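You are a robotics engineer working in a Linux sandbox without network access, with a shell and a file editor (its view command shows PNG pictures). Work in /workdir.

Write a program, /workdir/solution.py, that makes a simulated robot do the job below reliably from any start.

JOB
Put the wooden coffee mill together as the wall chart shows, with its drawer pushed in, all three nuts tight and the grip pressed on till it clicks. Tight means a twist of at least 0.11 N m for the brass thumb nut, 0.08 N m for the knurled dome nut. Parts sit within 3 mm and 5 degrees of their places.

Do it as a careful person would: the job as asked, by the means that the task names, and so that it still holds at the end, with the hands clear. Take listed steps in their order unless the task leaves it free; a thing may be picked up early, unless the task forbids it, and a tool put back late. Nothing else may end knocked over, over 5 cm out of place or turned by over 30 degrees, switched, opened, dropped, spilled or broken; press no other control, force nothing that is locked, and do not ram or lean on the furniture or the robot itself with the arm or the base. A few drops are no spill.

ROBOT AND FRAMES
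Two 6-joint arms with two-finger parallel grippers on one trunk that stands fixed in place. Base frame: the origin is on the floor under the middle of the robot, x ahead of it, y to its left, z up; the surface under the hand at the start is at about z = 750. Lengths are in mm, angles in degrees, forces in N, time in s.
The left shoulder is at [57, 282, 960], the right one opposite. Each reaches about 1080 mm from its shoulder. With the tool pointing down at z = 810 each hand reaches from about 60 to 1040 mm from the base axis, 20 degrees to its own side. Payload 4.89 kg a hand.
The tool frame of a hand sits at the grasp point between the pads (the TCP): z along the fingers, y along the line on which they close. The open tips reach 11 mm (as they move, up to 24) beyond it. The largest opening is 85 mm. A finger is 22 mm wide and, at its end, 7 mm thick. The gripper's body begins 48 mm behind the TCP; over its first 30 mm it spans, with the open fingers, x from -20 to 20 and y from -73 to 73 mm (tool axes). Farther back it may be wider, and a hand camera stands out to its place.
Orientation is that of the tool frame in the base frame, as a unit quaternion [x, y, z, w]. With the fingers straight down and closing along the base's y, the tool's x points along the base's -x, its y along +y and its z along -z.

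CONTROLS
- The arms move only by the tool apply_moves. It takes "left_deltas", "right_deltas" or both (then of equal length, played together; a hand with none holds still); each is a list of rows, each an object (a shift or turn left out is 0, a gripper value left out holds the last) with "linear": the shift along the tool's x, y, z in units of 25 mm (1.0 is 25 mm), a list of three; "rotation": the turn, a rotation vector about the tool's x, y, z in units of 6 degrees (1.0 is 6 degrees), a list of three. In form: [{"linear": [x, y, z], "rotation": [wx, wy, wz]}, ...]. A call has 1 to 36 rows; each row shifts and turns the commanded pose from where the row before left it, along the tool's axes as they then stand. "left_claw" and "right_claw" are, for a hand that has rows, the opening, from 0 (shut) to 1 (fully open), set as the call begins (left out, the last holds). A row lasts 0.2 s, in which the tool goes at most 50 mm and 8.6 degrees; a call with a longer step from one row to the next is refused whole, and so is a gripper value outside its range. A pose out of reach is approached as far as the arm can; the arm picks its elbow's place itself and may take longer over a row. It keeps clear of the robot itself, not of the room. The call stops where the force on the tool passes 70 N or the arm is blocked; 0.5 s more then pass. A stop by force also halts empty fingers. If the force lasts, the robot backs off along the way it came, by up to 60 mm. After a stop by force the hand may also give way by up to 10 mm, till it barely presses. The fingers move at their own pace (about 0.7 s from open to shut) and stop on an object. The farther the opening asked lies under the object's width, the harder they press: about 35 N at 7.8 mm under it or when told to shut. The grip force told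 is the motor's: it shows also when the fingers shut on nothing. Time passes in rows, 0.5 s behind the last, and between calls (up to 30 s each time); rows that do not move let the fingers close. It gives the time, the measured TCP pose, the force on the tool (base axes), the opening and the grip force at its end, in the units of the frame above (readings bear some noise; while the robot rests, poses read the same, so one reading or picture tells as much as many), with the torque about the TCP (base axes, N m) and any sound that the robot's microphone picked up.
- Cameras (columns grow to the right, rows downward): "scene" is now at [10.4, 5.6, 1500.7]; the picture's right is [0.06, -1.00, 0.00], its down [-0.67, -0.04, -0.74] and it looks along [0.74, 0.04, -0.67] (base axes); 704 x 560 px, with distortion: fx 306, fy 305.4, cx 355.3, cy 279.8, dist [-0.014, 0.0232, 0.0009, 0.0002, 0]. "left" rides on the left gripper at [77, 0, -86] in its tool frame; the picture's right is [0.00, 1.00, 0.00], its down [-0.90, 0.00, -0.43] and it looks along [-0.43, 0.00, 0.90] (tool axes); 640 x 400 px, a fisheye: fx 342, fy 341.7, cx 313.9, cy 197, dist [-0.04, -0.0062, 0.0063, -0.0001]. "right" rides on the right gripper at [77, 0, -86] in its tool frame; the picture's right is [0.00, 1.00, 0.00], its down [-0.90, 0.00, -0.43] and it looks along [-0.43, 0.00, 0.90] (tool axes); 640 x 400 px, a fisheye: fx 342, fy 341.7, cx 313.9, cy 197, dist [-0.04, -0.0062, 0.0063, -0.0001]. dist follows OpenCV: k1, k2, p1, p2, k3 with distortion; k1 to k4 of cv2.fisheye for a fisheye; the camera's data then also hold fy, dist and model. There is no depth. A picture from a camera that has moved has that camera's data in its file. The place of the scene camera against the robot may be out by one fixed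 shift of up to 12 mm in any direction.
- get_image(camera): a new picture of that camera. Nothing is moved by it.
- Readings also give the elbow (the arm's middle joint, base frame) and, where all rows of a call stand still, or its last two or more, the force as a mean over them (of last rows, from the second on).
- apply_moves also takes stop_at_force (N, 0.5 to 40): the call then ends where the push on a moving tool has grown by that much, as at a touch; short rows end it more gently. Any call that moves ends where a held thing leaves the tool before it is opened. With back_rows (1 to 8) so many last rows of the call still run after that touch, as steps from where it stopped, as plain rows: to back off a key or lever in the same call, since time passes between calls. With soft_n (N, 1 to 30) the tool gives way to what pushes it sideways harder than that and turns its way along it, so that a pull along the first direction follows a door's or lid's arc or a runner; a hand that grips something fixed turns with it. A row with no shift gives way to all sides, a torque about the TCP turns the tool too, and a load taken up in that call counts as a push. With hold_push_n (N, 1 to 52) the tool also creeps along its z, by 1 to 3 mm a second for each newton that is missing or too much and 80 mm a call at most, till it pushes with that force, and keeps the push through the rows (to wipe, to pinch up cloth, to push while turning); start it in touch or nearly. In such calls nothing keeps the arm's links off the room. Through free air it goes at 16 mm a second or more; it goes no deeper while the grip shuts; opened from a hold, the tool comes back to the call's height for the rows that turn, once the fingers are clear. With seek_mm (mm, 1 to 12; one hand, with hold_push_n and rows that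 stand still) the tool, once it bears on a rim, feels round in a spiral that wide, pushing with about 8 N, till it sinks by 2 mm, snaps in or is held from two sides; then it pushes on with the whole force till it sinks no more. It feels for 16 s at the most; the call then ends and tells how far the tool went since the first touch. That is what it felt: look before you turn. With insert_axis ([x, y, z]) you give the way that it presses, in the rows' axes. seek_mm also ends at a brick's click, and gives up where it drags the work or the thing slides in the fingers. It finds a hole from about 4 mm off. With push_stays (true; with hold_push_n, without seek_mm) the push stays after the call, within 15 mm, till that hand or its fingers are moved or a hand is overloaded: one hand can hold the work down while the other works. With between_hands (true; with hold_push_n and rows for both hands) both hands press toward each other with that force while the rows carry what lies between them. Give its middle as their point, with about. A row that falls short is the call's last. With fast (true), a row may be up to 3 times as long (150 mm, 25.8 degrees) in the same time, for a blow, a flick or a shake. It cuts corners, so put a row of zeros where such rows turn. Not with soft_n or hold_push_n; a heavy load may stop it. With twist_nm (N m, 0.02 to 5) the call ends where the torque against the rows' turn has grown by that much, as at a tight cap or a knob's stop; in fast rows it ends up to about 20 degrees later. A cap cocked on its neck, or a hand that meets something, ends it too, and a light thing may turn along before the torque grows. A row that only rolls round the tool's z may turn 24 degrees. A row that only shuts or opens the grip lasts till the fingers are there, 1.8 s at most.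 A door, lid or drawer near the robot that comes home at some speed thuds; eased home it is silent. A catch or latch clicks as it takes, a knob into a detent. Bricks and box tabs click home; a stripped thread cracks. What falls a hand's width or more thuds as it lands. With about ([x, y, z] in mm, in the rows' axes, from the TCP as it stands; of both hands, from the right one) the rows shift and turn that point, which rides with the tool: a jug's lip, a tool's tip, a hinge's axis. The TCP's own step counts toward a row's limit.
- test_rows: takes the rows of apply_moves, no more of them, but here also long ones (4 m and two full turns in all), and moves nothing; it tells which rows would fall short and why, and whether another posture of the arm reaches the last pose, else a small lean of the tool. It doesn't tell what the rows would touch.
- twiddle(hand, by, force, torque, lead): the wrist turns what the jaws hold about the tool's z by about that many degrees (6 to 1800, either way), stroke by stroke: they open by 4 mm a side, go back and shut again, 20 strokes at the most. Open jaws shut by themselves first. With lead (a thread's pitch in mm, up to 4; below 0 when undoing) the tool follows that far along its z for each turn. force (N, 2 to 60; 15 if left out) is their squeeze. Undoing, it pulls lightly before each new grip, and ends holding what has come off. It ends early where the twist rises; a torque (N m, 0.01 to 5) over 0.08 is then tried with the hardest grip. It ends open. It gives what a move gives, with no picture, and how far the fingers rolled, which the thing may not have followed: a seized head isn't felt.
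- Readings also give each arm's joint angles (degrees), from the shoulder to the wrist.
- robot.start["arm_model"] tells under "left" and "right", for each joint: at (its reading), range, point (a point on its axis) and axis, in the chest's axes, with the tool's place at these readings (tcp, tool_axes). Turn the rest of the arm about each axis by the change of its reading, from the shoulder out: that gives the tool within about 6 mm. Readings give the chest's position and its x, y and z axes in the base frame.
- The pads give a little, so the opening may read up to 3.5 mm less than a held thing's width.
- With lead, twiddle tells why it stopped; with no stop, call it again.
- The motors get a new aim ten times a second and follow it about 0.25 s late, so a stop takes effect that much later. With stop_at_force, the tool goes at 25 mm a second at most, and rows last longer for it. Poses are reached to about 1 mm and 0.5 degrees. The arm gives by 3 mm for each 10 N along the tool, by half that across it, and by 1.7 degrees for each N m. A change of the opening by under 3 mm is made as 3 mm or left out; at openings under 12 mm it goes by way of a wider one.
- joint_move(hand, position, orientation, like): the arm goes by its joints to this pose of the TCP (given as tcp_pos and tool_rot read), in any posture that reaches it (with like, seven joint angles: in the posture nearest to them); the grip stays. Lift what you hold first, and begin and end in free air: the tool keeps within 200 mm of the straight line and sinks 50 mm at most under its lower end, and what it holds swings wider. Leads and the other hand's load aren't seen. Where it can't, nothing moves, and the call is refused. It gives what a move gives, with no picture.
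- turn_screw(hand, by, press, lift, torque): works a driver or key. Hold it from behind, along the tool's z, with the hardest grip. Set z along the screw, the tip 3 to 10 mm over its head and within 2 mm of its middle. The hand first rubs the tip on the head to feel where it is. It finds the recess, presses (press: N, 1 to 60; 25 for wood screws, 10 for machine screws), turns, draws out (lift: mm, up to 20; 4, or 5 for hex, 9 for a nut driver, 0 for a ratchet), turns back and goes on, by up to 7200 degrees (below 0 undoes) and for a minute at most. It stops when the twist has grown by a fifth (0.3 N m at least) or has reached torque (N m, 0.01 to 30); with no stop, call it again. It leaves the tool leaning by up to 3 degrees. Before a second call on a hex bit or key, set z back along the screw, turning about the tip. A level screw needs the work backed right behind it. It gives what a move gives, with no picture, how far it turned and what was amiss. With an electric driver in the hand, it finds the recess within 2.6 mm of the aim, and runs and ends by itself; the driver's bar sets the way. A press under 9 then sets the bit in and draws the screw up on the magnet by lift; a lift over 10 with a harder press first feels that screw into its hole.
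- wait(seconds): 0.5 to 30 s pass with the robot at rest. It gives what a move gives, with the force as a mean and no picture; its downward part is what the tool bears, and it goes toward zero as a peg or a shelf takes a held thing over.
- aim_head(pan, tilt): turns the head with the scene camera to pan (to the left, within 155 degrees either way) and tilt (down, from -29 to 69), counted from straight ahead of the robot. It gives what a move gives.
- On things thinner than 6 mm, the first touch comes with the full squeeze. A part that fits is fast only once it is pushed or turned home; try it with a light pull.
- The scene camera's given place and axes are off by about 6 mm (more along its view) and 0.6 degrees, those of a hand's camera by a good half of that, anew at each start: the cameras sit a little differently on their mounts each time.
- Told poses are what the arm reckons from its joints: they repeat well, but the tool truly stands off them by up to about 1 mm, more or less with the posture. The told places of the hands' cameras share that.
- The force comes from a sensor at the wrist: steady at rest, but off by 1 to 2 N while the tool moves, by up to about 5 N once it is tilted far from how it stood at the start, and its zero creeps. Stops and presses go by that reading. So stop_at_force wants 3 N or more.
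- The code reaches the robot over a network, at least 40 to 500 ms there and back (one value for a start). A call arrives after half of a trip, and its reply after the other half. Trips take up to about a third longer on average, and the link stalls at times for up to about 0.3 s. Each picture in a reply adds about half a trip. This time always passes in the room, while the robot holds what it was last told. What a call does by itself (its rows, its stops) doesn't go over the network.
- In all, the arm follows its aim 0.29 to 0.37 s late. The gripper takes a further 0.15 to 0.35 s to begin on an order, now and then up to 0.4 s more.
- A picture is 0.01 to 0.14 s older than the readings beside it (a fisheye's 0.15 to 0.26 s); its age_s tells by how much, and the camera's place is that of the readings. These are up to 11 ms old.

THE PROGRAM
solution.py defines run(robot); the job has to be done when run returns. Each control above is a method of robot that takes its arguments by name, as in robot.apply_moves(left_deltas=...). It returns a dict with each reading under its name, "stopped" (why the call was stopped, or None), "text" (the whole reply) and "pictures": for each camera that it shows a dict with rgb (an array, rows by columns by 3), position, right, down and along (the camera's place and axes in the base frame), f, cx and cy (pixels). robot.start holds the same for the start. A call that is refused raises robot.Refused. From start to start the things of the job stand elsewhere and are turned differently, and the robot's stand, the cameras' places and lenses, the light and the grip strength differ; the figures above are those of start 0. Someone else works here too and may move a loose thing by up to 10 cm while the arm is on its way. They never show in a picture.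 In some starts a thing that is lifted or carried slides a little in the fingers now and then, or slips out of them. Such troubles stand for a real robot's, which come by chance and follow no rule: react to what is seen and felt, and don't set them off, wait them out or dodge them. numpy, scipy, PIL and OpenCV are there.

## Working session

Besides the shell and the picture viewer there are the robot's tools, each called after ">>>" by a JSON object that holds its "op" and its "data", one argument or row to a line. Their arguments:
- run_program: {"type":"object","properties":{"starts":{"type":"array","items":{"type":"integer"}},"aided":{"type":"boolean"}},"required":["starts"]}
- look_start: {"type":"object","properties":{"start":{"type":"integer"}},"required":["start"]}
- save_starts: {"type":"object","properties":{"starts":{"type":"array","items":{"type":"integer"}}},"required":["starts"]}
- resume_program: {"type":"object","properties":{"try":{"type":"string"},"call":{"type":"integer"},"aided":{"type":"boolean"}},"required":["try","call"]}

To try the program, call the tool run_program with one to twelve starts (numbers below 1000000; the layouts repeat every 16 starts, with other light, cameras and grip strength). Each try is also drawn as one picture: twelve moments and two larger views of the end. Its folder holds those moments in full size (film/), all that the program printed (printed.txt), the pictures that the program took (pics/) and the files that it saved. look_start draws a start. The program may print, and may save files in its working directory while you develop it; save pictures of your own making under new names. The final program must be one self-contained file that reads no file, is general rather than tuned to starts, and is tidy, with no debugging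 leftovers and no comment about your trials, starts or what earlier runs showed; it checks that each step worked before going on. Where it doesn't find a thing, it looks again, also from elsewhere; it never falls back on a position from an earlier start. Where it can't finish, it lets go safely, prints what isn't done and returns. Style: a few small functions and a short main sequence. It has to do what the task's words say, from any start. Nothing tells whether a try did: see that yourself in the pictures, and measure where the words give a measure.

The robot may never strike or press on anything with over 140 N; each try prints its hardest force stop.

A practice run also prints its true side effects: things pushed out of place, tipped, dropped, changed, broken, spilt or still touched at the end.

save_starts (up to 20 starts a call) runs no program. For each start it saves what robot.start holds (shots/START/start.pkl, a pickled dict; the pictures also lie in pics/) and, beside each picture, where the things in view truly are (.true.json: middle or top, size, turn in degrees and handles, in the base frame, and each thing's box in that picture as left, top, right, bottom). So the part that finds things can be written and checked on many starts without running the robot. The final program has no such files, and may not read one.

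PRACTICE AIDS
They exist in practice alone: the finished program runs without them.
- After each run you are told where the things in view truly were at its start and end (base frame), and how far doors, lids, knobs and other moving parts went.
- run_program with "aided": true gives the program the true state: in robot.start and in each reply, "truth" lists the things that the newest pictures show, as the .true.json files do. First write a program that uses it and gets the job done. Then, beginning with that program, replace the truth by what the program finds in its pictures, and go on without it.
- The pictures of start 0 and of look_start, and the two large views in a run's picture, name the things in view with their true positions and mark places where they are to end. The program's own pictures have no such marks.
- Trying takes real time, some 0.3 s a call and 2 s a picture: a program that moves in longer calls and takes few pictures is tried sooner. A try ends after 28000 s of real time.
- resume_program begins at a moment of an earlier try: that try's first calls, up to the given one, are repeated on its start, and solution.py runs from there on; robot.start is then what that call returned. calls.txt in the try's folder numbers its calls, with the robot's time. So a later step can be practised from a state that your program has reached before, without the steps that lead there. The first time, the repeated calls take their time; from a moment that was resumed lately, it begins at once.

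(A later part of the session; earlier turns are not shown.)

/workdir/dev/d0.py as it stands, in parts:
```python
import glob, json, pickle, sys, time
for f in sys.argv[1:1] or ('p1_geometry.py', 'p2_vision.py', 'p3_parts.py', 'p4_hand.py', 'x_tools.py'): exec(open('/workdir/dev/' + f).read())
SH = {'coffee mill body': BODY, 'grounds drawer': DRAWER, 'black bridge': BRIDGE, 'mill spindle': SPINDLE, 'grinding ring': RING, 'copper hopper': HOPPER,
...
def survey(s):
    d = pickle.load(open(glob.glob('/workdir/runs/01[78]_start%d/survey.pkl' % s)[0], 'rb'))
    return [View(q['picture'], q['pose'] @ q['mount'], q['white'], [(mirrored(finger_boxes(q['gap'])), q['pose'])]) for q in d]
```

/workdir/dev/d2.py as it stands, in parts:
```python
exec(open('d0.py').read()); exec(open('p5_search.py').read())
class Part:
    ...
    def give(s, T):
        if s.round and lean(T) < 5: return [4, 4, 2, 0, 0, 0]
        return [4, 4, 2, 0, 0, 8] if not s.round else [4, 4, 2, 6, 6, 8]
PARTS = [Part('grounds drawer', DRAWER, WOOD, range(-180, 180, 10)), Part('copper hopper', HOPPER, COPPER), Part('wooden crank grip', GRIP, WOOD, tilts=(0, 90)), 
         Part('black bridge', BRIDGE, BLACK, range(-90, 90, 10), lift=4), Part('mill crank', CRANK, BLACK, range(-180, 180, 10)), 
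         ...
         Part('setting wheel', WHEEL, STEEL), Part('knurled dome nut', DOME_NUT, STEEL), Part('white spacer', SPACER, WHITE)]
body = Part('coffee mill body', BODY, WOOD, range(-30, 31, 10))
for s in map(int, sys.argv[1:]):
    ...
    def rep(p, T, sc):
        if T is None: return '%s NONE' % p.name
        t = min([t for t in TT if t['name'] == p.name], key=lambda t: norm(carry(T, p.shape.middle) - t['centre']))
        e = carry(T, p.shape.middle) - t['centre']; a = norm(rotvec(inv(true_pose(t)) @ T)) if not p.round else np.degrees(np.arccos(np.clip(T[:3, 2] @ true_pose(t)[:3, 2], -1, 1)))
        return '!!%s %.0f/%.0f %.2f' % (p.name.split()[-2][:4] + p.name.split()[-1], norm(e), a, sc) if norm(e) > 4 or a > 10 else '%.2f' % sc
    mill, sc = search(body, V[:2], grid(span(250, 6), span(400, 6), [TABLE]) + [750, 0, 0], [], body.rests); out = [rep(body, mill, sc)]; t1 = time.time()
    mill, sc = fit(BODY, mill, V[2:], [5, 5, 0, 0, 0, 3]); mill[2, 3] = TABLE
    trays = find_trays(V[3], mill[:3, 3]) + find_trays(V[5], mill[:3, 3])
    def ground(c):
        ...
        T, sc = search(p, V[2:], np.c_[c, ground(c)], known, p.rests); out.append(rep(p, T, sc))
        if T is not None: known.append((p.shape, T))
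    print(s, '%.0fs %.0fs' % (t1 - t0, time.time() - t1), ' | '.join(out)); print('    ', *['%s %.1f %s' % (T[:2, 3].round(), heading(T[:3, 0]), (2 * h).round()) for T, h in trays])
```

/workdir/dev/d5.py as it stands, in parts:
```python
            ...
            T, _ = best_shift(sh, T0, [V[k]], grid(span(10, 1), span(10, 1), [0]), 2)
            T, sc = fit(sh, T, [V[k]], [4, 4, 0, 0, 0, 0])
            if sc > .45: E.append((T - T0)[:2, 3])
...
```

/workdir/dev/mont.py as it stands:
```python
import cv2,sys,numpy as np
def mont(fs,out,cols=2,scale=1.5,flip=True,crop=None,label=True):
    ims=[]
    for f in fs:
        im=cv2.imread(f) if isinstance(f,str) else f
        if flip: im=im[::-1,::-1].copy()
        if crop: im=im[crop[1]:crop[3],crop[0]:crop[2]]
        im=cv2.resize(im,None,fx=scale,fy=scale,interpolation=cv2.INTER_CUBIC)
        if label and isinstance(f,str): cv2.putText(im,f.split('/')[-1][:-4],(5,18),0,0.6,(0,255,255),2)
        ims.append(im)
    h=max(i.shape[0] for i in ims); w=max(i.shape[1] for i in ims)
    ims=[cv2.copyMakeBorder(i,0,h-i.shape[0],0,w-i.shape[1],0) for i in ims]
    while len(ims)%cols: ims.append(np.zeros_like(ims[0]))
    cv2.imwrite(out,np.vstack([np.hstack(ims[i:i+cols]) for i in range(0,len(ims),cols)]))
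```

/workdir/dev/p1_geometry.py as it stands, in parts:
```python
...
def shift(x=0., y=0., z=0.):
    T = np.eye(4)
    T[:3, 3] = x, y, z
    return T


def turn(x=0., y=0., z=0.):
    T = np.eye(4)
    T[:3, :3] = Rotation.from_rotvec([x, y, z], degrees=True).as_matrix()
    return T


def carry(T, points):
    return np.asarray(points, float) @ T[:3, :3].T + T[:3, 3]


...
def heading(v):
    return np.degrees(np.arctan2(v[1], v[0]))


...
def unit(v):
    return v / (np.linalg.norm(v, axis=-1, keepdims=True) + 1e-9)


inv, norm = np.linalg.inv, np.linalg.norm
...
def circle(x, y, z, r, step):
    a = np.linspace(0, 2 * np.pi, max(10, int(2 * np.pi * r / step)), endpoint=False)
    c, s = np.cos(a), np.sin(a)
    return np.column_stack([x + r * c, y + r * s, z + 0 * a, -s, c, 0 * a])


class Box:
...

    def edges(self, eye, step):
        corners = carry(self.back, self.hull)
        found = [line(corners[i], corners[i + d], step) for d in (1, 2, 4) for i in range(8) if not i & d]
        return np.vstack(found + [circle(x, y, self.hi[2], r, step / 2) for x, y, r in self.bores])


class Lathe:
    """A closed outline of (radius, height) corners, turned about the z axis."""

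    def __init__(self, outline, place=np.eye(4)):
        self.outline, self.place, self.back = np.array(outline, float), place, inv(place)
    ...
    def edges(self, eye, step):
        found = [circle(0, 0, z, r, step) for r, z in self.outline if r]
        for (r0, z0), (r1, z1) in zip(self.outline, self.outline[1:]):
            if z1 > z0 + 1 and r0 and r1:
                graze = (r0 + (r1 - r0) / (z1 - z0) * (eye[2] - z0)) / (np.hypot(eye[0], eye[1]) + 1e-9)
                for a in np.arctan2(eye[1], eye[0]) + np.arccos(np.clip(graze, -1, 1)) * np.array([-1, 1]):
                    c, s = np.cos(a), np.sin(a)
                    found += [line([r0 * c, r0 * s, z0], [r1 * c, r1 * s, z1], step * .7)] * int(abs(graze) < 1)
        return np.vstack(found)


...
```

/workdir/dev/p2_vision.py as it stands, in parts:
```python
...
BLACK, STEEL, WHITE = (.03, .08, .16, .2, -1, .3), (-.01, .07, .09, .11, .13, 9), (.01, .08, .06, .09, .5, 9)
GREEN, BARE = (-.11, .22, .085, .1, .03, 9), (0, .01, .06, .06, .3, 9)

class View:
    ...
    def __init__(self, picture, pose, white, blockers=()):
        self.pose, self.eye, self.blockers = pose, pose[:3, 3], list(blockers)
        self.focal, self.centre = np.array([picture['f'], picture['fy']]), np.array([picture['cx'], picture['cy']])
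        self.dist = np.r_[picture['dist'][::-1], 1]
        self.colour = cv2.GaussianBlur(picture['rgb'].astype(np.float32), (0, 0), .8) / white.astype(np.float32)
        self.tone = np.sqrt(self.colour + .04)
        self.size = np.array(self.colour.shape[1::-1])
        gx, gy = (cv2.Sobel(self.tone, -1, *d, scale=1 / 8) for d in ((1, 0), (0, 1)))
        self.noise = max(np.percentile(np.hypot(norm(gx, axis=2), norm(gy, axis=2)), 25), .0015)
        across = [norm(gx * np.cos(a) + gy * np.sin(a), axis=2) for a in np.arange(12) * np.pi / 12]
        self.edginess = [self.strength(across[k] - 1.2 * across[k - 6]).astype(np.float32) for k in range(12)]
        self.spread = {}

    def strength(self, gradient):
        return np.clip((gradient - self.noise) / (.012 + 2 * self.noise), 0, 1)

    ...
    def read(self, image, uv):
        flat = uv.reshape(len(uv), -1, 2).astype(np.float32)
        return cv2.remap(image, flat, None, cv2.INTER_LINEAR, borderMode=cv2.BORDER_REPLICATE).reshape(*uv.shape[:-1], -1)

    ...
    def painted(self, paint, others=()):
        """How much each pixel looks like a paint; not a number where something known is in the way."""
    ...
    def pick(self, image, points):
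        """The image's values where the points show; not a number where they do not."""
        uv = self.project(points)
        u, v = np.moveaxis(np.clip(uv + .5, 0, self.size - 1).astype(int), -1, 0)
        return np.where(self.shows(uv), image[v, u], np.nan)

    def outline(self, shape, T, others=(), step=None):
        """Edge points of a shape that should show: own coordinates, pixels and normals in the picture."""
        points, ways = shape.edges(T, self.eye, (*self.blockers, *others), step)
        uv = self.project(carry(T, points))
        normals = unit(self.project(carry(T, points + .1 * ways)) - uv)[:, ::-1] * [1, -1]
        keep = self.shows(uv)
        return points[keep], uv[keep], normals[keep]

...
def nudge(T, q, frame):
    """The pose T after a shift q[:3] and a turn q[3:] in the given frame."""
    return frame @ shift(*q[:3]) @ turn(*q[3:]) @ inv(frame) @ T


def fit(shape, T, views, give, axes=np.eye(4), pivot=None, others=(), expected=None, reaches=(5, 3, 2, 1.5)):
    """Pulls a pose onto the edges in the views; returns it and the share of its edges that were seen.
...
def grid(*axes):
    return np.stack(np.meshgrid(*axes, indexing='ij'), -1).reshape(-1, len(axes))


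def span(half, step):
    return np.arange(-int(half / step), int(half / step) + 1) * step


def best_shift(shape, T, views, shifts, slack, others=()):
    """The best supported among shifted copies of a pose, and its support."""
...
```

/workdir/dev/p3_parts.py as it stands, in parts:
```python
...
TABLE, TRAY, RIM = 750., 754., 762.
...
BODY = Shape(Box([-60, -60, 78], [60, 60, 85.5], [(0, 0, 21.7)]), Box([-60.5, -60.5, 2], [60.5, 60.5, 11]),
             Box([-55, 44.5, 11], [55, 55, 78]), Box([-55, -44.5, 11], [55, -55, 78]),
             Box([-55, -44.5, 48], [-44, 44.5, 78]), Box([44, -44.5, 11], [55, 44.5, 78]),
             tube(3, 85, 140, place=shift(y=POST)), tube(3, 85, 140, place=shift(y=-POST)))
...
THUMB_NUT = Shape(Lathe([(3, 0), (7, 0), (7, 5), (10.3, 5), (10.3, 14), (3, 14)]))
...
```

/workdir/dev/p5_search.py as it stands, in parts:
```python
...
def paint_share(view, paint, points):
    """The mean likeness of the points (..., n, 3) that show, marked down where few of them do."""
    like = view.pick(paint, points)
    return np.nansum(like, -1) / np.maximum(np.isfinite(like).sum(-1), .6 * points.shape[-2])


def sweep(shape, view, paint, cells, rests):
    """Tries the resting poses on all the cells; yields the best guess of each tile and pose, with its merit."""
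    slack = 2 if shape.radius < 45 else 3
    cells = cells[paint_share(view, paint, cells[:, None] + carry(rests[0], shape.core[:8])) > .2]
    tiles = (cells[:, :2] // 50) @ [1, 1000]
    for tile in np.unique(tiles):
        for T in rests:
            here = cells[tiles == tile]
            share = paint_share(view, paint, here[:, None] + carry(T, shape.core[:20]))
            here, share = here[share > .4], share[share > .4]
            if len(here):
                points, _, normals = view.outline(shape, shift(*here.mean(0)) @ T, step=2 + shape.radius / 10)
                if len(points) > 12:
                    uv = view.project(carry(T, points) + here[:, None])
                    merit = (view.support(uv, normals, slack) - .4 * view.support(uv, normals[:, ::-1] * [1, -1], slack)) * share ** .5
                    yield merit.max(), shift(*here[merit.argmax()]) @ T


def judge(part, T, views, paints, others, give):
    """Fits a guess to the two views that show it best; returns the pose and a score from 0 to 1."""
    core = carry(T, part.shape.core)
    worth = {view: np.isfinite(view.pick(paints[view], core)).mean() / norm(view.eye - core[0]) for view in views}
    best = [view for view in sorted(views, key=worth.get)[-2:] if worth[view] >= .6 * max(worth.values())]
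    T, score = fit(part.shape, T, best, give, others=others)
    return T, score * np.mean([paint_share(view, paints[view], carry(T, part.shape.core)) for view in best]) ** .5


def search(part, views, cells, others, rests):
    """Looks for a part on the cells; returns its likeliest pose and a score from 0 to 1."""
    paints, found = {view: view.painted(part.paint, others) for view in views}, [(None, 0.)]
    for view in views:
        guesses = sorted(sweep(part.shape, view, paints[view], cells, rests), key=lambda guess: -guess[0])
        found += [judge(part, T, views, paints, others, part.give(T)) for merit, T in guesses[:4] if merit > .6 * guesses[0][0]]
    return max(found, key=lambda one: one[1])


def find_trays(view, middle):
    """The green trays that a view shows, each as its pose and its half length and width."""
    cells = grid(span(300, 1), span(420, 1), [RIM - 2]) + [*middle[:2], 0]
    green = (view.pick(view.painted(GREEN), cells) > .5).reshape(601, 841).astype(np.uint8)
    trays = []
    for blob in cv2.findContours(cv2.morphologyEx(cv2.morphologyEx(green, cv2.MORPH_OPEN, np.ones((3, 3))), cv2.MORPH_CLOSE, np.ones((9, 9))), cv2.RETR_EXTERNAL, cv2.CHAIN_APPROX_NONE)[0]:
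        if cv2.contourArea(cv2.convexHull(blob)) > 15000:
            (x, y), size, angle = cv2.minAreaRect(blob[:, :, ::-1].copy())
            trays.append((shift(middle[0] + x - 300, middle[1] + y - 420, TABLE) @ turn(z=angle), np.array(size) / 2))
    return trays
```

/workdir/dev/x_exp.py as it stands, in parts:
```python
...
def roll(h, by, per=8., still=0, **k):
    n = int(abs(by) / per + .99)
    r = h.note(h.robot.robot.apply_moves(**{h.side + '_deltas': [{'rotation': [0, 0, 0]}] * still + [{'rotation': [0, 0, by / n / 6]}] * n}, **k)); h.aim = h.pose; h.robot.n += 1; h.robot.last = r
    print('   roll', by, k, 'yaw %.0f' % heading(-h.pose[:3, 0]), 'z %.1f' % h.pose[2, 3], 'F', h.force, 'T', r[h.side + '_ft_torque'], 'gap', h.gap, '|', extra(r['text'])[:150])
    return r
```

```bash
cd /workdir/dev; python3 - <<'EOF'
s = open('p1_geometry.py').read()
a = s.index('''    def edges(self, eye, step):
        found = [circle(0, 0, z, r, step) for r, z in self.outline if r]''')
b = s.index('        for (r0, z0), (r1, z1) in zip(self.outline, self.outline[1:]):')
s = s[:a] + '''    def edges(self, eye, step):
        """The sharp rims, and the outline of everything else."""
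        found, sides = [], unit(np.roll(self.outline, -1, 0) - self.outline)
        for (r, z), before, after in zip(self.outline, np.roll(sides, 1, 0), sides):
            if r:
                rim = circle(0, 0, z, r, step)
                sight = np.column_stack([rim[:, :2] @ eye[:2] / r - r, eye[2] - rim[:, 2]])
                grazed = (sight @ [before[1], -before[0]]) * (sight @ [after[1], -after[0]]) < 0
                found.append(rim[grazed | (before @ after < .83)])
''' + s[b:]
open('p1_geometry.py', 'w').write(s)
s = open('p5_search.py').read()
s = s.replace('''    cells = cells[paint_share(view, paint, cells[:, None] + carry(rests[0], shape.core[:8])) > .2]
''', '''    about = cv2.blur(np.nan_to_num(paint), (int(shape.radius),) * 2)
    cells = cells[view.pick(about, cells + carry(rests[0], shape.middle)) > .1]
''')
a = s.index('def find_trays')
s = s[:a] + '''def find_tray(view):
    """The green tray in front of a camera, as its pose and its half length and width."""
    cells = grid(span(250, 1), span(250, 1), [RIM - 2]) + [view.eye[0] + 130, view.eye[1], 0]
    green = (view.pick(view.painted(GREEN), cells) > .5).reshape(501, 501).astype(np.uint8)
    green = cv2.morphologyEx(cv2.morphologyEx(green, cv2.MORPH_OPEN, np.ones((3, 3))), cv2.MORPH_CLOSE, np.ones((13, 13)))
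    blobs = cv2.findContours(green.T.copy(), cv2.RETR_EXTERNAL, cv2.CHAIN_APPROX_SIMPLE)[0]
    for blob in sorted(blobs, key=cv2.contourArea)[-1:]:
        middle, size, angle = cv2.minAreaRect(blob)
        if min(size) > 100:
            return shift(*(cells[0, :2] + middle), TABLE) @ turn(z=angle), np.array(size) / 2
'''
open('p5_search.py', 'w').write(s)
s = open('d2.py').read()
s = s.replace("find_trays(V[3], mill[:3, 3]) + find_trays(V[5], mill[:3, 3])", "[find_tray(V[3]), find_tray(V[5])]").replace("[4, 4, 2,", "[4, 4, 0,").replace('lift=4', 'lift=7').replace("else [4, 4, 0, 6, 6, 8]", "else [4, 4, 1, 6, 6, 8]")
s = s.replace("if T is not None: known.append((p.shape, T))", "if T is not None: known.append((p.shape, T))\n        if '!!' in out[-1] and T is not None: out[-1] += str((T[:2, 3] - mill[:2, 3]).round())")
open('d2.py', 'w').write(s)
EOF
export OMP_NUM_THREADS=1; python3 d2.py 16 17 18 19 20 21 22 23 > /tmp/a & python3 d2.py 24 25 26 27 28 29 30 31 > /tmp/b; wait; cat /tmp/a /tmp/b
```

```text
16 5s 26s 0.54 | 0.56 | 0.45 | 0.60 | 0.49 | 0.56 | 0.75 | 0.44 | 0.55 | 0.49 | 0.57 | !!domenut 123/0 0.66[  88. -268.] | !!whitspacer 408/0 0.49[154. 165.]
     [796. 298.] 90.0 [182. 180.] [818. -57.] 90.0 [181. 229.]
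17 6s 28s !!millbody 5/0 0.56 | 0.58 | 0.55 | 0.63 | 0.73 | 0.51 | 0.65 | 0.57 | 0.57 | 0.50 | 0.70 | !!domenut 196/0 0.62[ 49. -68.] | 0.60
     [844. 146.] 90.0 [181. 180.] [ 868. -206.] 90.0 [181. 230.]
18 4s 29s 0.64 | 0.56 | 0.53 | !!crangrip 7/73 0.60[ -73. -241.] | 0.73 | 0.51 | 0.75 | 0.71 | 0.54 | 0.48 | 0.67 | 0.58 | 0.54
     [795. 247.] 90.0 [181. 180.] [ 818. -108.] 0.0 [227. 181.]
19 7s 30s 0.51 | 0.62 | 0.59 | 0.78 | 0.64 | 0.61 | 0.66 | 0.59 | 0.64 | 0.56 | 0.70 | 0.64 | 0.64
     [794. 247.] 90.0 [182. 179.] [ 817. -106.] 90.0 [179. 229.]
20 3s 34s !!millbody 25/1 0.30 | 0.66 | 0.59 | !!crangrip 291/91 0.61[105.  58.] | 0.74 | 0.58 | 0.82 | 0.68 | 0.63 | 0.54 | 0.71 | 0.62 | 0.62
     [795. 147.] 90.0 [181. 180.] [ 820. -206.] 90.0 [181. 232.]
21 5s 25s !!millbody 5/0 0.66 | 0.56 | 0.59 | 0.64 | 0.59 | 0.60 | 0.62 | 0.61 | 0.65 | 0.57 | 0.68 | 0.66 | 0.62
     [790. 147.] 90.0 [179. 177.] [ 820. -208.] 90.0 [180. 230.]
22 8s 28s 0.53 | 0.56 | 0.60 | 0.64 | 0.63 | 0.60 | 0.65 | 0.64 | 0.61 | 0.56 | 0.77 | 0.64 | 0.79
     [792.  96.] 90.0 [182. 179.] [ 821. -248.] 89.1 [182. 230.]
24 5s 22s 0.54 | 0.63 | !!copphopper 4/0 0.47[  79. -128.] | 0.57 | 0.67 | 0.47 | 0.70 | 0.62 | 0.53 | !!millspindle 61/0 0.52[  42. -288.] | 0.59 | 0.63 | 0.54
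     [842. 196.] 90.0 [181. 179.] [ 867. -158.] 89.6 [180. 228.]
25 6s 27s 0.45 | 0.56 | 0.59 | 0.56 | 0.63 | 0.60 | 0.62 | 0.57 | 0.65 | 0.58 | 0.73 | !!domenut 202/0 0.58[-151.  -69.] | 0.64
     [733. 295.] 90.0 [181. 178.] [770. -57.] 90.0 [180. 229.]
26 6s 26s 0.51 | 0.60 | 0.53 | 0.54 | 0.77 | 0.63 | 0.79 | 0.68 | 0.62 | 0.55 | 0.75 | 0.62 | 0.67
     [743. 297.] 90.0 [181. 181.] [768. -56.] 90.0 [180. 229.]Traceback (most recent call last):
  File "/workdir/dev/d2.py", line 35, in <module>
    T, sc = search(p, V[2:], np.c_[c, ground(c)], known, p.rests); out.append(rep(p, T, sc))
                                      ~~~~~~^^^
  File "/workdir/dev/d2.py", line 30, in ground
    for T, h in trays: z[(abs(carry(inv(T), np.c_[c, z])[:, :2]) < h).all(1)] = TRAY
        ^^^^
TypeError: cannot unpack non-iterable NoneType object
Traceback (most recent call last):
  File "/workdir/dev/d2.py", line 35, in <module>
    T, sc = search(p, V[2:], np.c_[c, ground(c)], known, p.rests); out.append(rep(p, T, sc))
                                      ~~~~~~^^^
  File "/workdir/dev/d2.py", line 30, in ground
    for T, h in trays: z[(abs(carry(inv(T), np.c_[c, z])[:, :2]) < h).all(1)] = TRAY
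        ^^^^
TypeError: cannot unpack non-iterable NoneType object
```

```bash
cd /workdir/dev; cat > d3.py <<'EOF'
exec(open('d0.py').read())
from mont import mont
ims=[]
for s,k in ((16,5),(23,3),(27,3)):
    v=survey(s)[k]
    ims.append((255*np.clip(v.colour[...,::-1]*.8,0,1)**.65).astype(np.uint8))
    f=lambda p: np.nan_to_num(v.painted(p),nan=.15)
    ims.append((255*np.dstack([f(BLACK),f(GREEN),f(WHITE)])).astype(np.uint8))
    ims.append((255*np.dstack([np.max(v.edginess,0)]*3)).astype(np.uint8))
    print(v.noise, np.median(v.colour[20:60,250:400].reshape(-1,3),0), np.median(v.colour[130:160,250:300].reshape(-1,3),0))
mont(ims,'../pics/m.png',cols=3,scale=1)
EOF
python3 d3.py
```

```text
0.0021300213 [1.05 1.05 1.04] [0.6  0.69 0.55]
0.005009208 [0.87 0.87 0.87] [0.34 0.39 0.31]
0.0025628156 [0.9  0.89 0.89] [0.28 0.32 0.25]
```

View /workdir/pics/m.png

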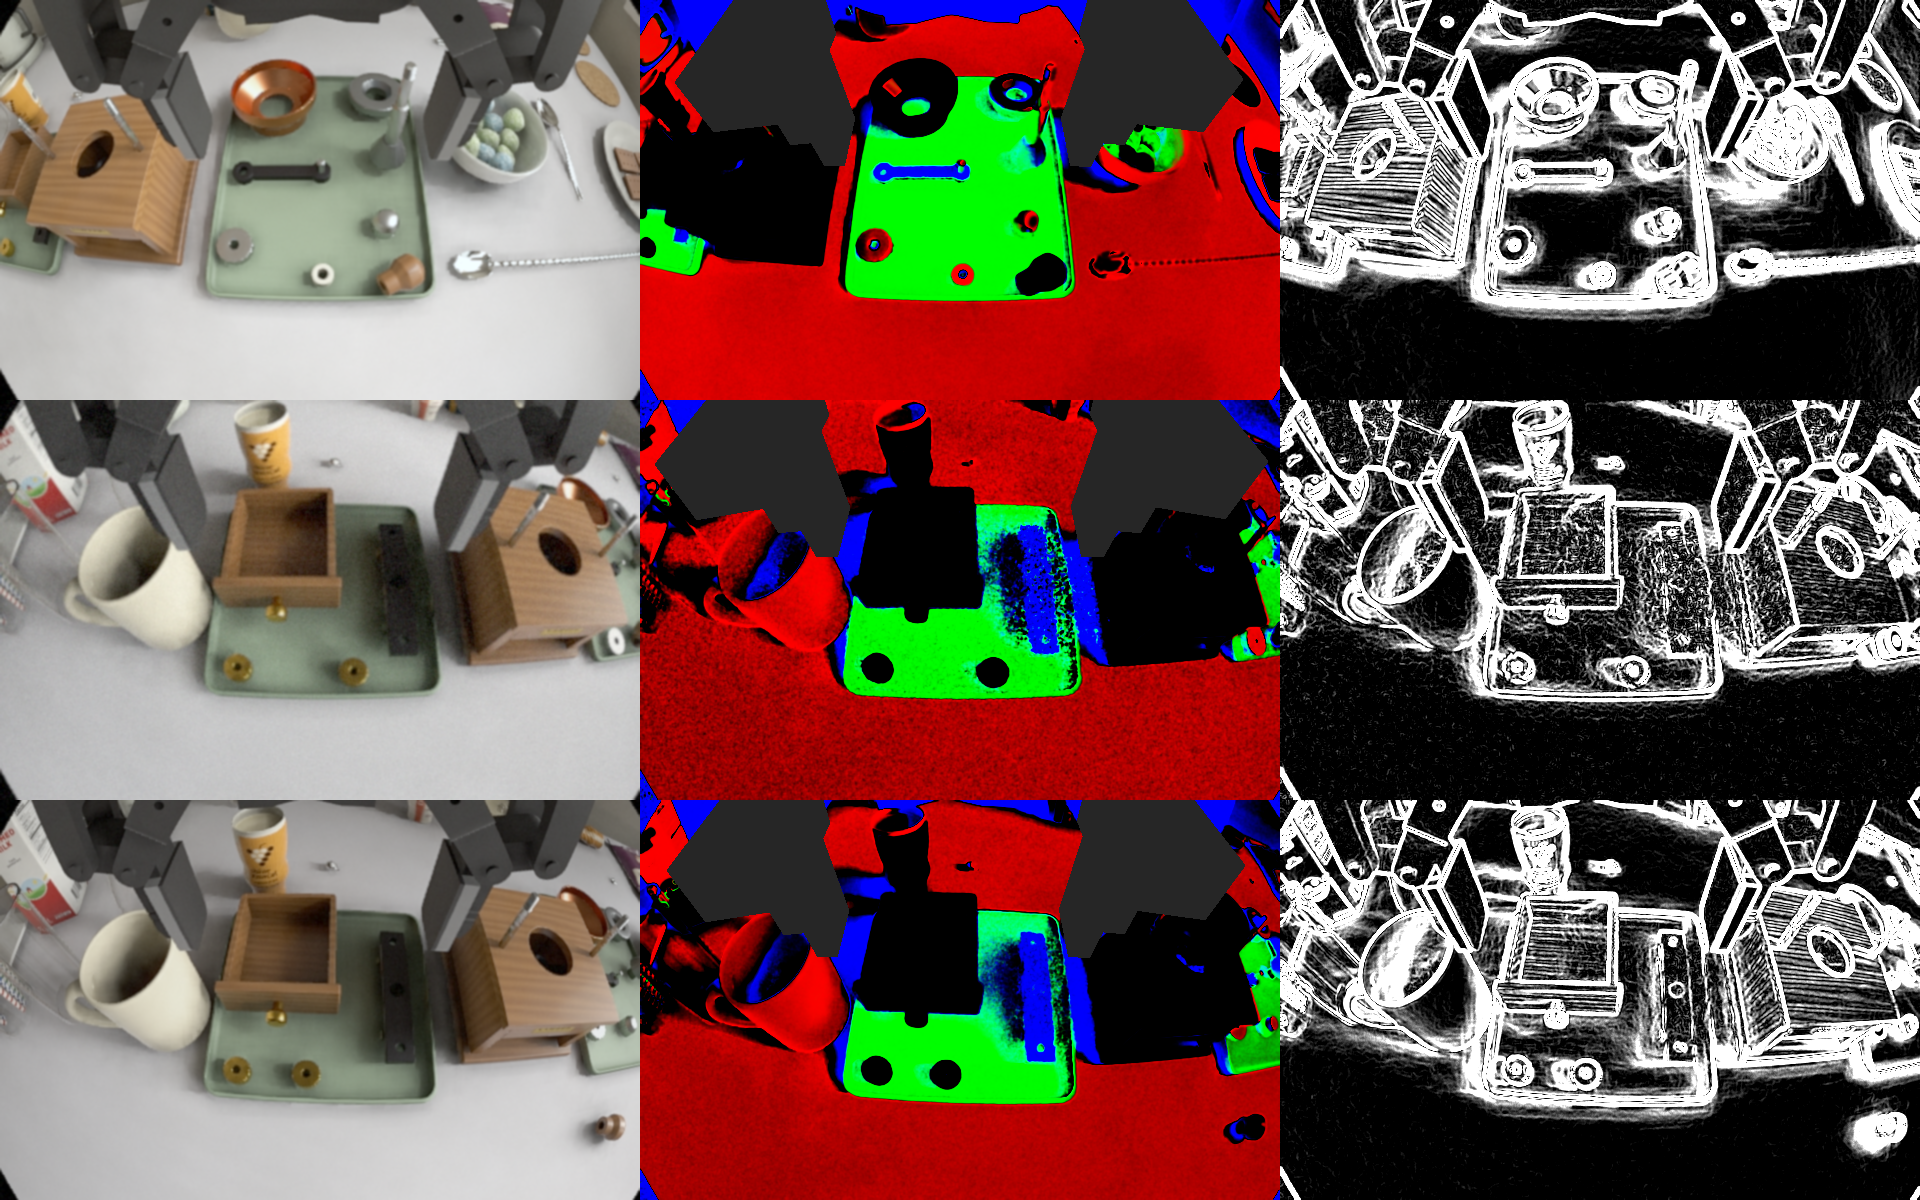

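```bash
cd /workdir/dev; python3 - <<'EOF'
s = open('p2_vision.py').read()
s = s.replace('''        self.edginess = [self.strength(across[k] - 1.2 * across[k - 6]).astype(np.float32) for k in range(12)]
''', '''        ridges = [across[k] - 1.2 * across[k - 6] - .7 * cv2.GaussianBlur(across[k], (0, 0), 4) for k in range(12)]
        self.edginess = [self.strength(ridge).astype(np.float32) for ridge in ridges]
''')
s = s.replace("(-.11, .22, .085, .1, .03, 9)", "(-.1, .24, .11, .11, .03, 9)")
open('p2_vision.py', 'w').write(s)
s = open('p5_search.py').read()
s = s.replace('''def judge(''', '''def calm_around(view, paint, shape, T):
    """How free of edges the picture is just outside a shape."""
    cover = view.cover([(shape, T)])
    around = (cv2.dilate(cover, np.ones((21, 21))) > cv2.dilate(cover, np.ones((9, 9)))) & np.isfinite(paint)
    return 1 - np.max([edges[around] for edges in view.edginess], 0).sum() / (around.sum() + 1)


def judge(''')
s = s.replace("np.mean([paint_share(view, paints[view], carry(T, part.shape.core)) for view in best]) ** .5", "np.mean([paint_share(view, paints[view], carry(T, part.shape.core)) * calm_around(view, paints[view], part.shape, T) for view in best]) ** .5")
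s = s.replace("    return max(found, key=lambda one: one[1])", "    search.found = found\n    return max(found, key=lambda one: one[1])")
open('p5_search.py', 'w').write(s)
s = open('d2.py').read()
s = s.replace("if norm(e) > 4 or a > 10 else '%.2f' % sc", "if norm(e) > 5 or a > 10 else '%2.0f/%2.0f' % (100 * sc, 100 * max(b for a, b in search.found if a is None or norm(carry(a, p.shape.middle) - t['centre']) > 12 and p.shape is not THUMB_NUT))")
s = s.replace("mill, sc = fit(BODY, mill, V[2:], [5, 5, 0, 0, 0, 3]); mill[2, 3] = TABLE", "mill, sc = search(body, V[2::2], grid(span(40, 4), span(40, 4), [0]) + mill[:3, 3], [], body.rests); out.append(rep(body, mill, sc))")
s = s.replace("; print('    ', *['%s %.1f %s' % (T[:2, 3].round(), heading(T[:3, 0]), (2 * h).round()) for T, h in trays])", "").replace("' | '.join(out))", "' '.join(out), *[(2 * h).round() for T, h in trays])")
open('d2.py', 'w').write(s)
EOF
export OMP_NUM_THREADS=1; python3 d2.py 16 17 18 19 20 21 22 23 > /tmp/a & python3 d2.py 24 25 26 27 28 29 30 31 > /tmp/b; wait; echo "          body0 body1 drawr hoppr grip  brdge crank nut   nut   ring  spndl wheel dome  spacer"; cat /tmp/a /tmp/b
```

```text
          body0 body1 drawr hoppr grip  brdge crank nut   nut   ring  spndl wheel dome  spacer
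16 7s 32s 46/26 !!millbody 6/0 0.36 52/30 41/18 45/37 43/23 54/35 68/ 0 37/ 0 46/27 43/35 52/48 !!domenut 123/0 0.61[  87. -275.] !!whitspacer 415/0 0.41[155. 166.] [183. 180.] [181. 229.]
17 6s 32s !!millbody 5/0 0.49 !!millbody 6/0 0.32 54/37 49/14 60/ 0 69/34 47/19 58/ 0 52/ 0 48/33 44/29 64/44 !!domenut 459/0 0.49[109. 192.] 51/38 [182. 180.] [230. 181.]
18 4s 28s 61/25 !!millbody 5/1 0.30 52/33 49/14 !!crangrip 7/73 0.48[ -75. -243.] 68/24 50/15 67/ 0 65/ 0 45/35 40/36 65/39 51/47 48/40 [181. 180.] [227. 181.]
19 6s 31s 46/30 35/26 57/39 55/23 75/20 59/37 58/25 63/ 0 51/ 0 55/34 48/41 66/35 60/50 62/36 [182. 179.] [228. 179.]
20 3s 37s !!millbody 25/1 0.27 !!millbody 9/0 0.40 62/40 56/23 53/42 68/41 56/27 72/ 0 62/ 0 55/36 50/33 67/50 58/46 59/42 [182. 180.] [181. 231.]
21 5s 28s 59/39 39/30 53/32 53/12 60/16 51/38 58/40 57/ 0 55/ 0 56/31 52/35 62/54 56/52 58/41 [181. 178.] [180. 229.]
22 8s 30s 45/33 41/27 52/36 54/18 55/25 59/38 56/24 58/ 0 57/ 0 50/29 48/29 69/40 58/48 67/35 [183. 178.] [183. 230.]
23 7s 36s !!millbody 5/1 0.44 36/26 51/34 47/ 6 54/20 50/36 53/40 49/ 0 49/ 0 43/34 45/33 54/47 !!domenut 212/0 0.54[ 76. -60.] 53/41 [184. 178.] [180. 229.]
24 6s 28s 48/27 44/25 59/36 43/18 50/36 62/22 44/26 59/ 0 53/ 0 44/30 !!millspindle 54/0 0.39[  55. -273.] 55/42 61/48 51/40 [182. 179.] [181. 225.]
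25 7s 32s 40/ 0 37/24 53/32 54/16 52/ 0 56/36 57/33 54/ 0 50/ 0 55/25 51/42 68/37 54/50 62/33 [182. 178.] [181. 229.]
26 6s 27s 45/ 0 !!millbody 5/0 0.27 57/36 47/15 48/20 69/29 60/37 68/ 0 59/ 0 52/28 49/33 69/33 56/48 66/48 [181. 181.] [180. 228.]
27 5s 36s 54/31 43/25 56/38 52/18 65/ 0 63/36 56/30 62/ 0 54/ 0 48/29 50/36 56/47 61/47 51/40 [183. 179.] [181. 230.]
28 3s 33s 39/19 !!millbody 6/1 0.31 42/27 49/18 58/ 0 51/35 51/21 56/ 0 53/ 0 48/25 48/34 60/40 !!domenut 114/0 0.47[  80. -277.] 48/42 [181. 179.] [180. 229.]
29 5s 33s 61/30 40/31 56/35 54/14 55/20 61/40 52/43 66/ 0 57/ 0 50/31 40/32 56/40 49/45 55/49 [182. 179.] [181. 230.]
30 5s 35s 51/28 !!millbody 8/1 0.40 59/33 53/19 60/33 66/25 51/45 65/ 0 63/ 0 50/31 45/35 58/43 54/49 58/43 [182. 180.] [181. 229.]
31 6s 30s 46/30 40/ 0 57/36 53/19 56/25 68/49 55/20 64/ 0 63/ 0 54/27 51/36 62/45 57/47 56/45 [183. 179.] [228. 181.]
```

```bash
cd /workdir/dev; python3 - <<'EOF'
s = open('p5_search.py').read()
a = s.index('def calm_around'); b = s.index('def search')
s = s[:a] + '''def standing_out(view, paint, shape, T):
    """How well a shape is filled with its paint and set off from calm surroundings in the picture."""
    cover, free = view.cover([(shape, T)]), np.isfinite(paint)
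    inside = (cover > 0) & free
    around = (cv2.dilate(cover, np.ones((21, 21))) > cv2.dilate(cover, np.ones((7, 7)))) & free
    if min(inside.sum(), around.sum()) < 30:
        return 0.
    calm = 1 - np.max([edges[around] for edges in view.edginess], 0).mean()
    tones, beside = (view.tone[where][::1 + where.sum() // 150] for where in (inside, around))
    off = tones[:, None] - beside
    alike = abs(off.mean(2)) + 4 * norm(off - off.mean(2, keepdims=True), axis=2) < .07
    distinct = 1 - np.minimum(alike.mean(1) * 6, 1).mean()
    return paint_share(view, paint, carry(T, shape.core)) * calm * (.2 + .8 * distinct) * min(1, 1.3 * inside.sum() / cover.sum())


def judge(part, T, views, paints, others, give):
    """Fits a guess to the two views that show it best; returns the pose and a score from 0 to 1."""
    core = carry(T, part.shape.core)
    worth = {view: np.isfinite(view.pick(paints[view], core)).mean() / norm(view.eye - core[0]) for view in views}
    best = [view for view in sorted(views, key=worth.get)[-2:] if worth[view] >= .6 * max(worth.values())]
    T, score = fit(part.shape, T, best, give, others=others)
    return T, score * np.mean([standing_out(view, paints[view], part.shape, T) for view in best]) ** .5


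''' + s[b:]
open('p5_search.py', 'w').write(s)
s = open('d2.py').read()
s = s.replace("search(body, V[2::2],", "search(body, V[2:],")
open('d2.py', 'w').write(s)
EOF
export OMP_NUM_THREADS=1; python3 d2.py 16 17 18 19 20 21 22 23 > /tmp/a & python3 d2.py 24 25 26 27 28 29 30 31 > /tmp/b; wait; echo "          body0 body1 drawr hoppr grip  brdge crank nut   nut   ring  spndl wheel dome  spacer"; cat /tmp/a /tmp/b | sed 's/\[18.*//'
```

```text
          body0 body1 drawr hoppr grip  brdge crank nut   nut   ring  spndl wheel dome  spacer
16 5s 30s 42/26 32/26 51/29 39/14 46/25 42/31 53/30 67/ 0 36/ 0 43/25 36/22 51/35 !!domenut 123/0 0.41[  90. -274.] 38/33 
17 5s 27s !!millbody 5/0 0.49 !!millbody 5/0 0.34 53/33 49/13 59/ 0 65/29 46/19 58/ 0 53/ 0 46/28 38/17 63/29 !!domenut 459/0 0.43[112. 186.] 42/26 
18 3s 28s 61/23 34/22 51/34 48/14 !!crangrip 1/124 0.45[ -53. -237.] 64/18 49/12 67/ 0 65/ 0 42/26 37/24 64/32 46/41 48/28 
19 6s 28s 42/25 35/29 56/38 55/19 75/ 0 57/35 58/16 62/ 0 53/ 0 52/27 43/19 64/32 56/37 61/33 
20 2s 35s !!millbody 194/1 0.21 !!millbody 206/1 0.17 !!groudrawer 214/89 0.26[  16. -171.] !!copphopper 341/0 0.20[105.   4.] !!crangrip 258/87 0.36[  85. -193.] 67/38 !!millcrank 226/90 0.25[ -26. -125.] brass thumb nut NONE brass thumb nut NONE !!grinring 567/0 0.39[157. 131.] !!millspindle 715/0 0.27[ -2. 273.] !!settwheel 629/0 0.31[160. 290.] !!domenut 318/0 0.36[  62. -129.] !!whitspacer 638/0 0.20[  7. 235.] 
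21 3s 27s 58/37 35/27 52/33 52/ 8 60/18 50/35 56/34 57/ 0 56/ 0 54/21 48/26 60/43 54/46 56/35 
22 7s 29s 45/32 35/29 52/32 54/24 56/23 56/37 55/19 61/ 0 58/ 0 48/26 43/19 67/38 55/41 66/27 
23 6s 38s !!millbody 5/1 0.42 32/26 52/34 45/ 4 55/17 46/33 52/30 51/ 0 48/ 0 39/24 40/23 52/42 44/41 51/29 
24 5s 27s 39/20 !!millbody 7/3 0.29 59/38 43/16 50/38 61/19 44/20 60/ 0 53/ 0 43/27 !!millspindle 66/0 0.35[  46. -288.] 53/39 59/44 50/29 
25 6s 29s 39/ 0 34/26 52/32 54/24 51/ 0 55/35 56/25 55/ 0 51/ 0 53/20 44/26 67/30 52/45 61/24 
26 5s 27s 43/ 0 33/26 56/35 47/15 47/22 68/20 60/21 68/ 0 60/ 0 49/24 44/22 69/28 54/36 65/33 
27 5s 33s 54/29 35/28 55/37 52/16 64/ 0 60/41 54/24 64/ 0 54/ 0 45/26 43/18 55/36 60/36 50/26 
28 3s 27s 37/18 33/22 41/26 48/18 58/ 0 47/32 51/16 56/ 0 50/ 0 47/18 44/28 59/26 50/38 47/29 
29 4s 30s 57/24 35/26 55/34 53/11 55/18 58/34 51/41 67/ 0 57/ 0 49/27 36/19 55/38 48/40 54/25 
30 4s 32s 44/24 37/22 58/37 53/18 60/26 64/23 51/19 66/ 0 63/ 0 47/26 40/22 56/36 49/43 59/28 
31 6s 33s 42/26 !!millbody 5/1 0.35 56/35 53/18 56/23 65/16 54/16 66/ 0 63/ 0 52/33 48/29 61/39 53/43 56/26 
```

```bash
cd /workdir/dev; python3 - <<'EOF'
s = open('p5_search.py').read()
a = s.index('def judge'); b = s.index('def search')
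s = s[:a] + '''def judge(part, T, views, paints, others):
    """Fits a guess to the two views that show it best; returns the pose and a score from 0 to 1."""
    shape, core, scores = part.shape, carry(T, part.shape.core), []
    worth = {view: np.isfinite(view.pick(paints[view], core)).mean() / norm(view.eye - core[0]) for view in views}
    best = [view for view in sorted(views, key=worth.get)[-2:] if worth[view] >= .6 * max(worth.values())]
    give = np.array(part.give(T))
    T = best_place(shape, T, best, 3 + shape.radius / 25, span(give[5], 150 / shape.radius), others)
    for view in best:
        T, score = fit(shape, T, [view], give, others=others)
        scores.append(score * standing_out(view, paints[view], shape, T) ** .5)
    return T, np.mean(scores)


''' + s[b:]
s = s.replace("judge(part, T, views, paints, others, part.give(T))", "judge(part, T, views, paints, others)")
open('p5_search.py', 'w').write(s)
s = open('p2_vision.py').read()
s += '''

def best_place(shape, T, views, half, turns, others=()):
    """The best supported pose within half a width of T, turned about the upright by one of the angles."""
    middle = shift(*carry(T, shape.middle))
    shifts = grid(*[span(half, max(1., half / 12))] * 2, [0])
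    return max((best_shift(shape, nudge(T, [0, 0, 0, 0, 0, a], middle), views, shifts, 2, others) for a in turns),
               key=lambda one: one[1])[0]
'''
open('p2_vision.py', 'w').write(s)
s = open('d2.py').read()
s = s.replace("tilts=(0, 90)", "tilts=(0, 76, 90)").replace("range(-30, 31, 10)", "range(-28, 29, 7)").replace("grid(span(250, 6), span(400, 6), [TABLE])", "grid(span(250, 5), span(400, 5), [TABLE])")
open('d2.py', 'w').write(s)
EOF
export OMP_NUM_THREADS=1; python3 d2.py 16 17 18 19 20 21 22 23 > /tmp/a & python3 d2.py 24 25 26 27 28 29 30 31 > /tmp/b; wait; echo "          body0 body1 drawr hoppr grip  brdge crank nut   nut   ring  spndl wheel dome  spacer"; cat /tmp/a /tmp/b | sed 's/\[18.*//'
```

```text
          body0 body1 drawr hoppr grip  brdge crank nut   nut   ring  spndl wheel dome  spacer
16 9s 41s 53/ 0 35/ 0 51/28 44/10 47/33 64/38 59/27 69/ 0 63/ 0 47/29 36/24 59/34 !!domenut 77/0 0.44[ -63. -295.] 51/33 
17 8s 38s 50/ 0 36/ 0 54/37 49/18 61/ 0 67/32 47/20 59/ 0 56/ 0 47/28 36/19 63/34 !!domenut 459/0 0.44[112. 192.] 53/29 
18 6s 52s 61/ 0 !!millbody 5/0 0.36 51/36 51/10 !!crangrip 1/114 0.48[ -54. -233.] 67/19 52/14 68/ 0 67/ 0 47/29 37/24 70/34 53/41 47/36 
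19 12s 58s 53/ 0 39/ 0 56/39 56/10 76/ 0 58/37 57/19 64/ 0 52/ 0 52/27 45/22 65/37 57/44 63/33 
20 7s 55s 22/20 40/ 0 61/40 58/12 69/32 70/38 60/20 73/ 0 63/ 0 54/28 49/25 67/42 53/43 60/29 
21 8s 50s 58/ 0 40/29 53/37 53/ 7 66/23 53/37 59/31 57/ 0 55/ 0 55/23 50/20 62/41 57/41 57/32 
22 15s 48s 54/ 0 38/29 52/36 55/12 55/25 59/38 55/20 60/ 0 59/ 0 49/31 43/21 69/42 61/43 67/26 
23 11s 55s 52/ 0 35/ 0 51/35 47/ 4 61/19 46/42 53/28 51/ 0 51/ 0 41/26 41/24 55/43 !!domenut 60/0 0.50[ -59. -293.] 52/26 
24 8s 37s 39/ 0 38/ 0 59/38 45/10 55/33 64/18 45/15 60/ 0 55/ 0 47/28 33/32 64/41 58/41 60/31 
25 9s 38s 50/ 0 36/ 0 52/33 54/14 54/ 0 59/37 56/27 59/ 0 52/ 0 54/22 45/25 67/36 51/40 64/23 
26 9s 50s 55/ 0 38/20 56/36 48/18 47/17 66/26 61/17 69/ 0 60/ 0 50/26 45/20 70/28 55/37 66/35 
27 10s 64s 54/ 0 39/26 55/37 52/14 66/ 0 63/36 54/26 64/ 0 62/ 0 44/22 43/20 55/37 62/33 48/28 
28 7s 52s 35/16 38/ 0 41/30 56/11 62/ 0 59/32 58/19 59/ 0 52/ 0 55/20 43/31 76/24 50/37 52/28 
29 8s 52s 57/28 39/25 55/36 55/14 60/14 62/37 52/40 67/ 0 63/ 0 50/20 44/21 58/36 !!domenut 133/0 0.42[ -76. -104.] !!whitspacer 181/0 0.32[ -60. -288.] 
30 9s 49s 43/19 38/ 0 58/38 52/16 60/26 66/24 50/10 66/ 0 65/ 0 47/17 43/21 56/36 51/44 62/32 
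31 11s 47s 55/ 0 40/ 0 56/35 54/12 55/24 69/42 55/33 65/ 0 65/ 0 52/29 45/31 63/27 53/45 62/28 
```

```bash
cd /workdir; grep -v "^ *rel\|stretch" runs/012_start11/printed.txt | cut -c1-230 | tail -42; echo; tail -22 runs/016_start11/printed.txt | cut -c1-250
```

```text
STATE s14 at call 200
   #201 twiddle {'hand': 'right', 'by': 720, 'lead': 1.25, 'torque': 0.12} | fingers rolled: 720.0 / strokes: 5
#201 t=750 twiddled right [590.6  38.9 948.9] err [0. 0. 0.] F [ 0.5  0.3 -0.1] gap 32.9
      truth mill spindle [590.0, 37.0, 863.0] [804.0, 923.0] -118.0 0
      truth mill crank [574.0, 7.0, 913.0] [896.0, 930.0] -118.0 8
      truth knurled dome nut [590.0, 37.0, 931.0] [921.0, 941.0] -164.0 0
   #203 twiddle {'hand': 'right', 'by': 720, 'lead': 1.25, 'torque': 0.12} | fingers rolled: 720.0 / strokes: 5
#203 t=802 twiddled right [589.7  39.4 948.2] err [0. 0. 0.] F [-0.2  0.6 -0.3] gap 32.9
      truth mill spindle [590.0, 38.0, 864.0] [804.0, 923.0] 176.0 1
      truth mill crank [556.0, 40.0, 913.0] [895.0, 930.0] 176.0 8
      truth knurled dome nut [590.0, 38.0, 930.0] [920.0, 940.0] -163.0 1
   #205 twiddle {'hand': 'right', 'by': 720, 'lead': 1.25, 'torque': 0.12} | fingers rolled: 720.0 / strokes: 5
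#205 t=856 twiddled right [589.6  38.7 948.9] err [0. 0. 0.] F [0.  0.5 0.1] gap 32.9
      truth mill spindle [590.0, 38.0, 864.0] [804.0, 923.0] 123.0 1
      truth mill crank [571.0, 67.0, 913.0] [895.0, 930.0] 124.0 8
      truth knurled dome nut [590.0, 39.0, 929.0] [919.0, 939.0] -162.0 1
   #207 twiddle {'hand': 'right', 'by': 720, 'lead': 1.25, 'torque': 0.12} | fingers rolled: 720.0 / strokes: 5
#207 t=908 twiddled right [590.6  38.1 948.2] err [0. 0. 0.] F [-0.4  0.5  0.7] gap 32.9
      truth mill spindle [591.0, 38.0, 863.0] [804.0, 923.0] -12.0 0
      truth mill crank [625.0, 31.0, 913.0] [895.0, 930.0] -11.0 8
      truth knurled dome nut [591.0, 38.0, 928.0] [918.0, 938.0] -161.0 0
   #209 twiddle {'hand': 'right', 'by': 720, 'lead': 1.25, 'torque': 0.12} | fingers rolled: 720.0 / strokes: 5
#209 t=960 twiddled right [591.   38.4 947.9] err [0. 0. 0.] F [-0.3  0.5  0.9] gap 33.6
      truth mill spindle [591.0, 38.0, 863.0] [804.0, 923.0] -74.0 0
      truth mill crank [601.0, 5.0, 913.0] [896.0, 930.0] -72.0 8
      truth knurled dome nut [591.0, 37.0, 927.0] [917.0, 937.0] -161.0 0
   #211 twiddle {'hand': 'right', 'by': 720, 'lead': 1.25, 'torque': 0.12} | fingers rolled: 720.0 / strokes: 5
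#211 t=1013 twiddled right [590.6  38.4 948.2] err [0. 0. 0.] F [-0.4  0.1  0.9] gap 32.9
      truth mill spindle [590.0, 38.0, 864.0] [804.0, 923.0] 163.0 1
      truth mill crank [557.0, 48.0, 913.0] [895.0, 930.0] 164.0 8
      truth knurled dome nut [590.0, 39.0, 926.0] [916.0, 936.0] -161.0 1
   #213 twiddle {'hand': 'right', 'by': 720, 'lead': 1.25, 'torque': 0.12} | fingers rolled: 720.0 / strokes: 5
#213 t=1065 twiddled right [590.8  38.4 948.5] err [0. 0. 0.] F [-0.1  0.3  0.9] gap 33.6
      truth mill spindle [591.0, 38.0, 864.0] [804.0, 923.0] 68.0 1
      truth mill crank [606.0, 69.0, 913.0] [898.0, 929.0] 64.0 6
      truth knurled dome nut [591.0, 39.0, 925.0] [915.0, 935.0] -159.0 1
   #215 twiddle {'hand': 'right', 'by': 720, 'lead': 1.25, 'torque': 0.12} | fingers rolled: 720.0 / strokes: 5
#215 t=1117 twiddled right [589.4  38.4 947.8] err [0. 0. 0.] F [-0.2  0.1  0.9] gap 32.9
      truth mill spindle [590.0, 38.0, 864.0] [804.0, 923.0] -172.0 1
      truth mill crank [556.0, 38.0, 914.0] [899.0, 929.0] 179.0 4
      truth knurled dome nut [590.0, 38.0, 925.0] [915.0, 935.0] -157.0 1
STATE s15 at call 216

   roll -260.09962109046876 {} yaw 140 z 943.2 F [-0.7 -0.1  0.6] T [-0.01, -0.12, 0.0] gap 32.0 | 
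   roll 280 {'right_claw': 0.22} yaw -140 z 943.2 F [-1.8  0.3  0.2] T [0.01, -0.04, 0.0] gap 21.6 | 
      REL -60.0 | nut 117.0 z[914.0, 934.0] t0 | spindle 177.0 z[804.0, 923.0] t0 | spacer 115.0 z[884.0, 896.0] t2 | wheel -19.0 z[895.0, 906.0] t3 | crank 178.0 z[901.0, 928.0] t3 | body -87.0 z[750.0, 891.0] t0
   roll -230 {'right_claw': 0.36} yaw 90 z 943.1 F [-0.4  0.5  0.6] T [-0.08, -0.1, 0.01] gap 30.8 | 
#214 t=984 pinch left [581.2  59.5 898.5] err [0. 0. 0.] F [ 2.7 -2.6  1.4] gap 85.1
#215 t=990 pinched left [580.7  61.6 898.8] err [0. 0. 0.] F [0.4 3.  0.9] gap 70.4
32.9
   roll 60 {'twist_nm': 0.06} yaw 79 z 943.5 F [-1.   0.6  1.2] T [-0.05, -0.03, -0.04] gap 21.6 | stopped in row 5 (right hand): the torque grew by the amount asked; the commanded pose is now the measured one
      REL -58.0 | nut -169.0 z[914.0, 935.0] t2 | spindle -111.0 z[803.0, 924.0] t2 | spacer -154.0 z[884.0, 896.0] t2 | wheel 72.0 z[895.0, 906.0] t2 | crank -24.0 z[903.0, 929.0] t2 | body -87.0 z[750.0, 891.0] t0
#220 t=0  left [580.7  61.6 898.8] err [0. 0. 0.] F [0.4 3.  0.9] gap 70.4
   roll 60 {'twist_nm': 0.12} yaw 65 z 943.5 F [0.  0.5 0.6] T [-0.06, 0.04, -0.09] gap 21.2 | stopped in row 7 (right hand): the torque grew by the amount asked; the commanded pose is now the measured one
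      REL -69.0 | nut 178.0 z[914.0, 935.0] t2 | spindle -113.0 z[803.0, 924.0] t2 | spacer -153.0 z[884.0, 896.0] t2 | wheel 72.0 z[895.0, 906.0] t2 | crank -24.0 z[903.0, 928.0] t2 | body -87.0 z[750.0, 891.0] t0
#224 t=0  left [580.7  61.6 898.8] err [0. 0. 0.] F [0.4 3.  0.9] gap 70.4
   roll 60 {'twist_nm': 0.16} yaw 39 z 943.6 F [-0.9  1.6  0.9] T [-0.12, -0.11, -0.03] gap 21.6 | stopped in row 11 (right hand): the torque grew by the amount asked; the commanded pose is now the measured one
      REL -75.0 | nut 152.0 z[914.0, 935.0] t2 | spindle -133.0 z[803.0, 924.0] t2 | spacer -154.0 z[884.0, 896.0] t2 | wheel 71.0 z[895.0, 906.0] t2 | crank -25.0 z[903.0, 928.0] t2 | body -87.0 z[750.0, 891.0] t0
#228 t=0  left [580.7  61.6 898.8] err [0. 0. 0.] F [0.4 3.  0.9] gap 70.4
      REL -74.0 | nut 153.0 z[914.0, 935.0] t1 | spindle -133.0 z[804.0, 923.0] t1 | spacer -154.0 z[884.0, 897.0] t3 | wheel 71.0 z[895.0, 906.0] t3 | crank -25.0 z[901.0, 928.0] t3 | body -87.0 z[750.0, 891.0] t0
```

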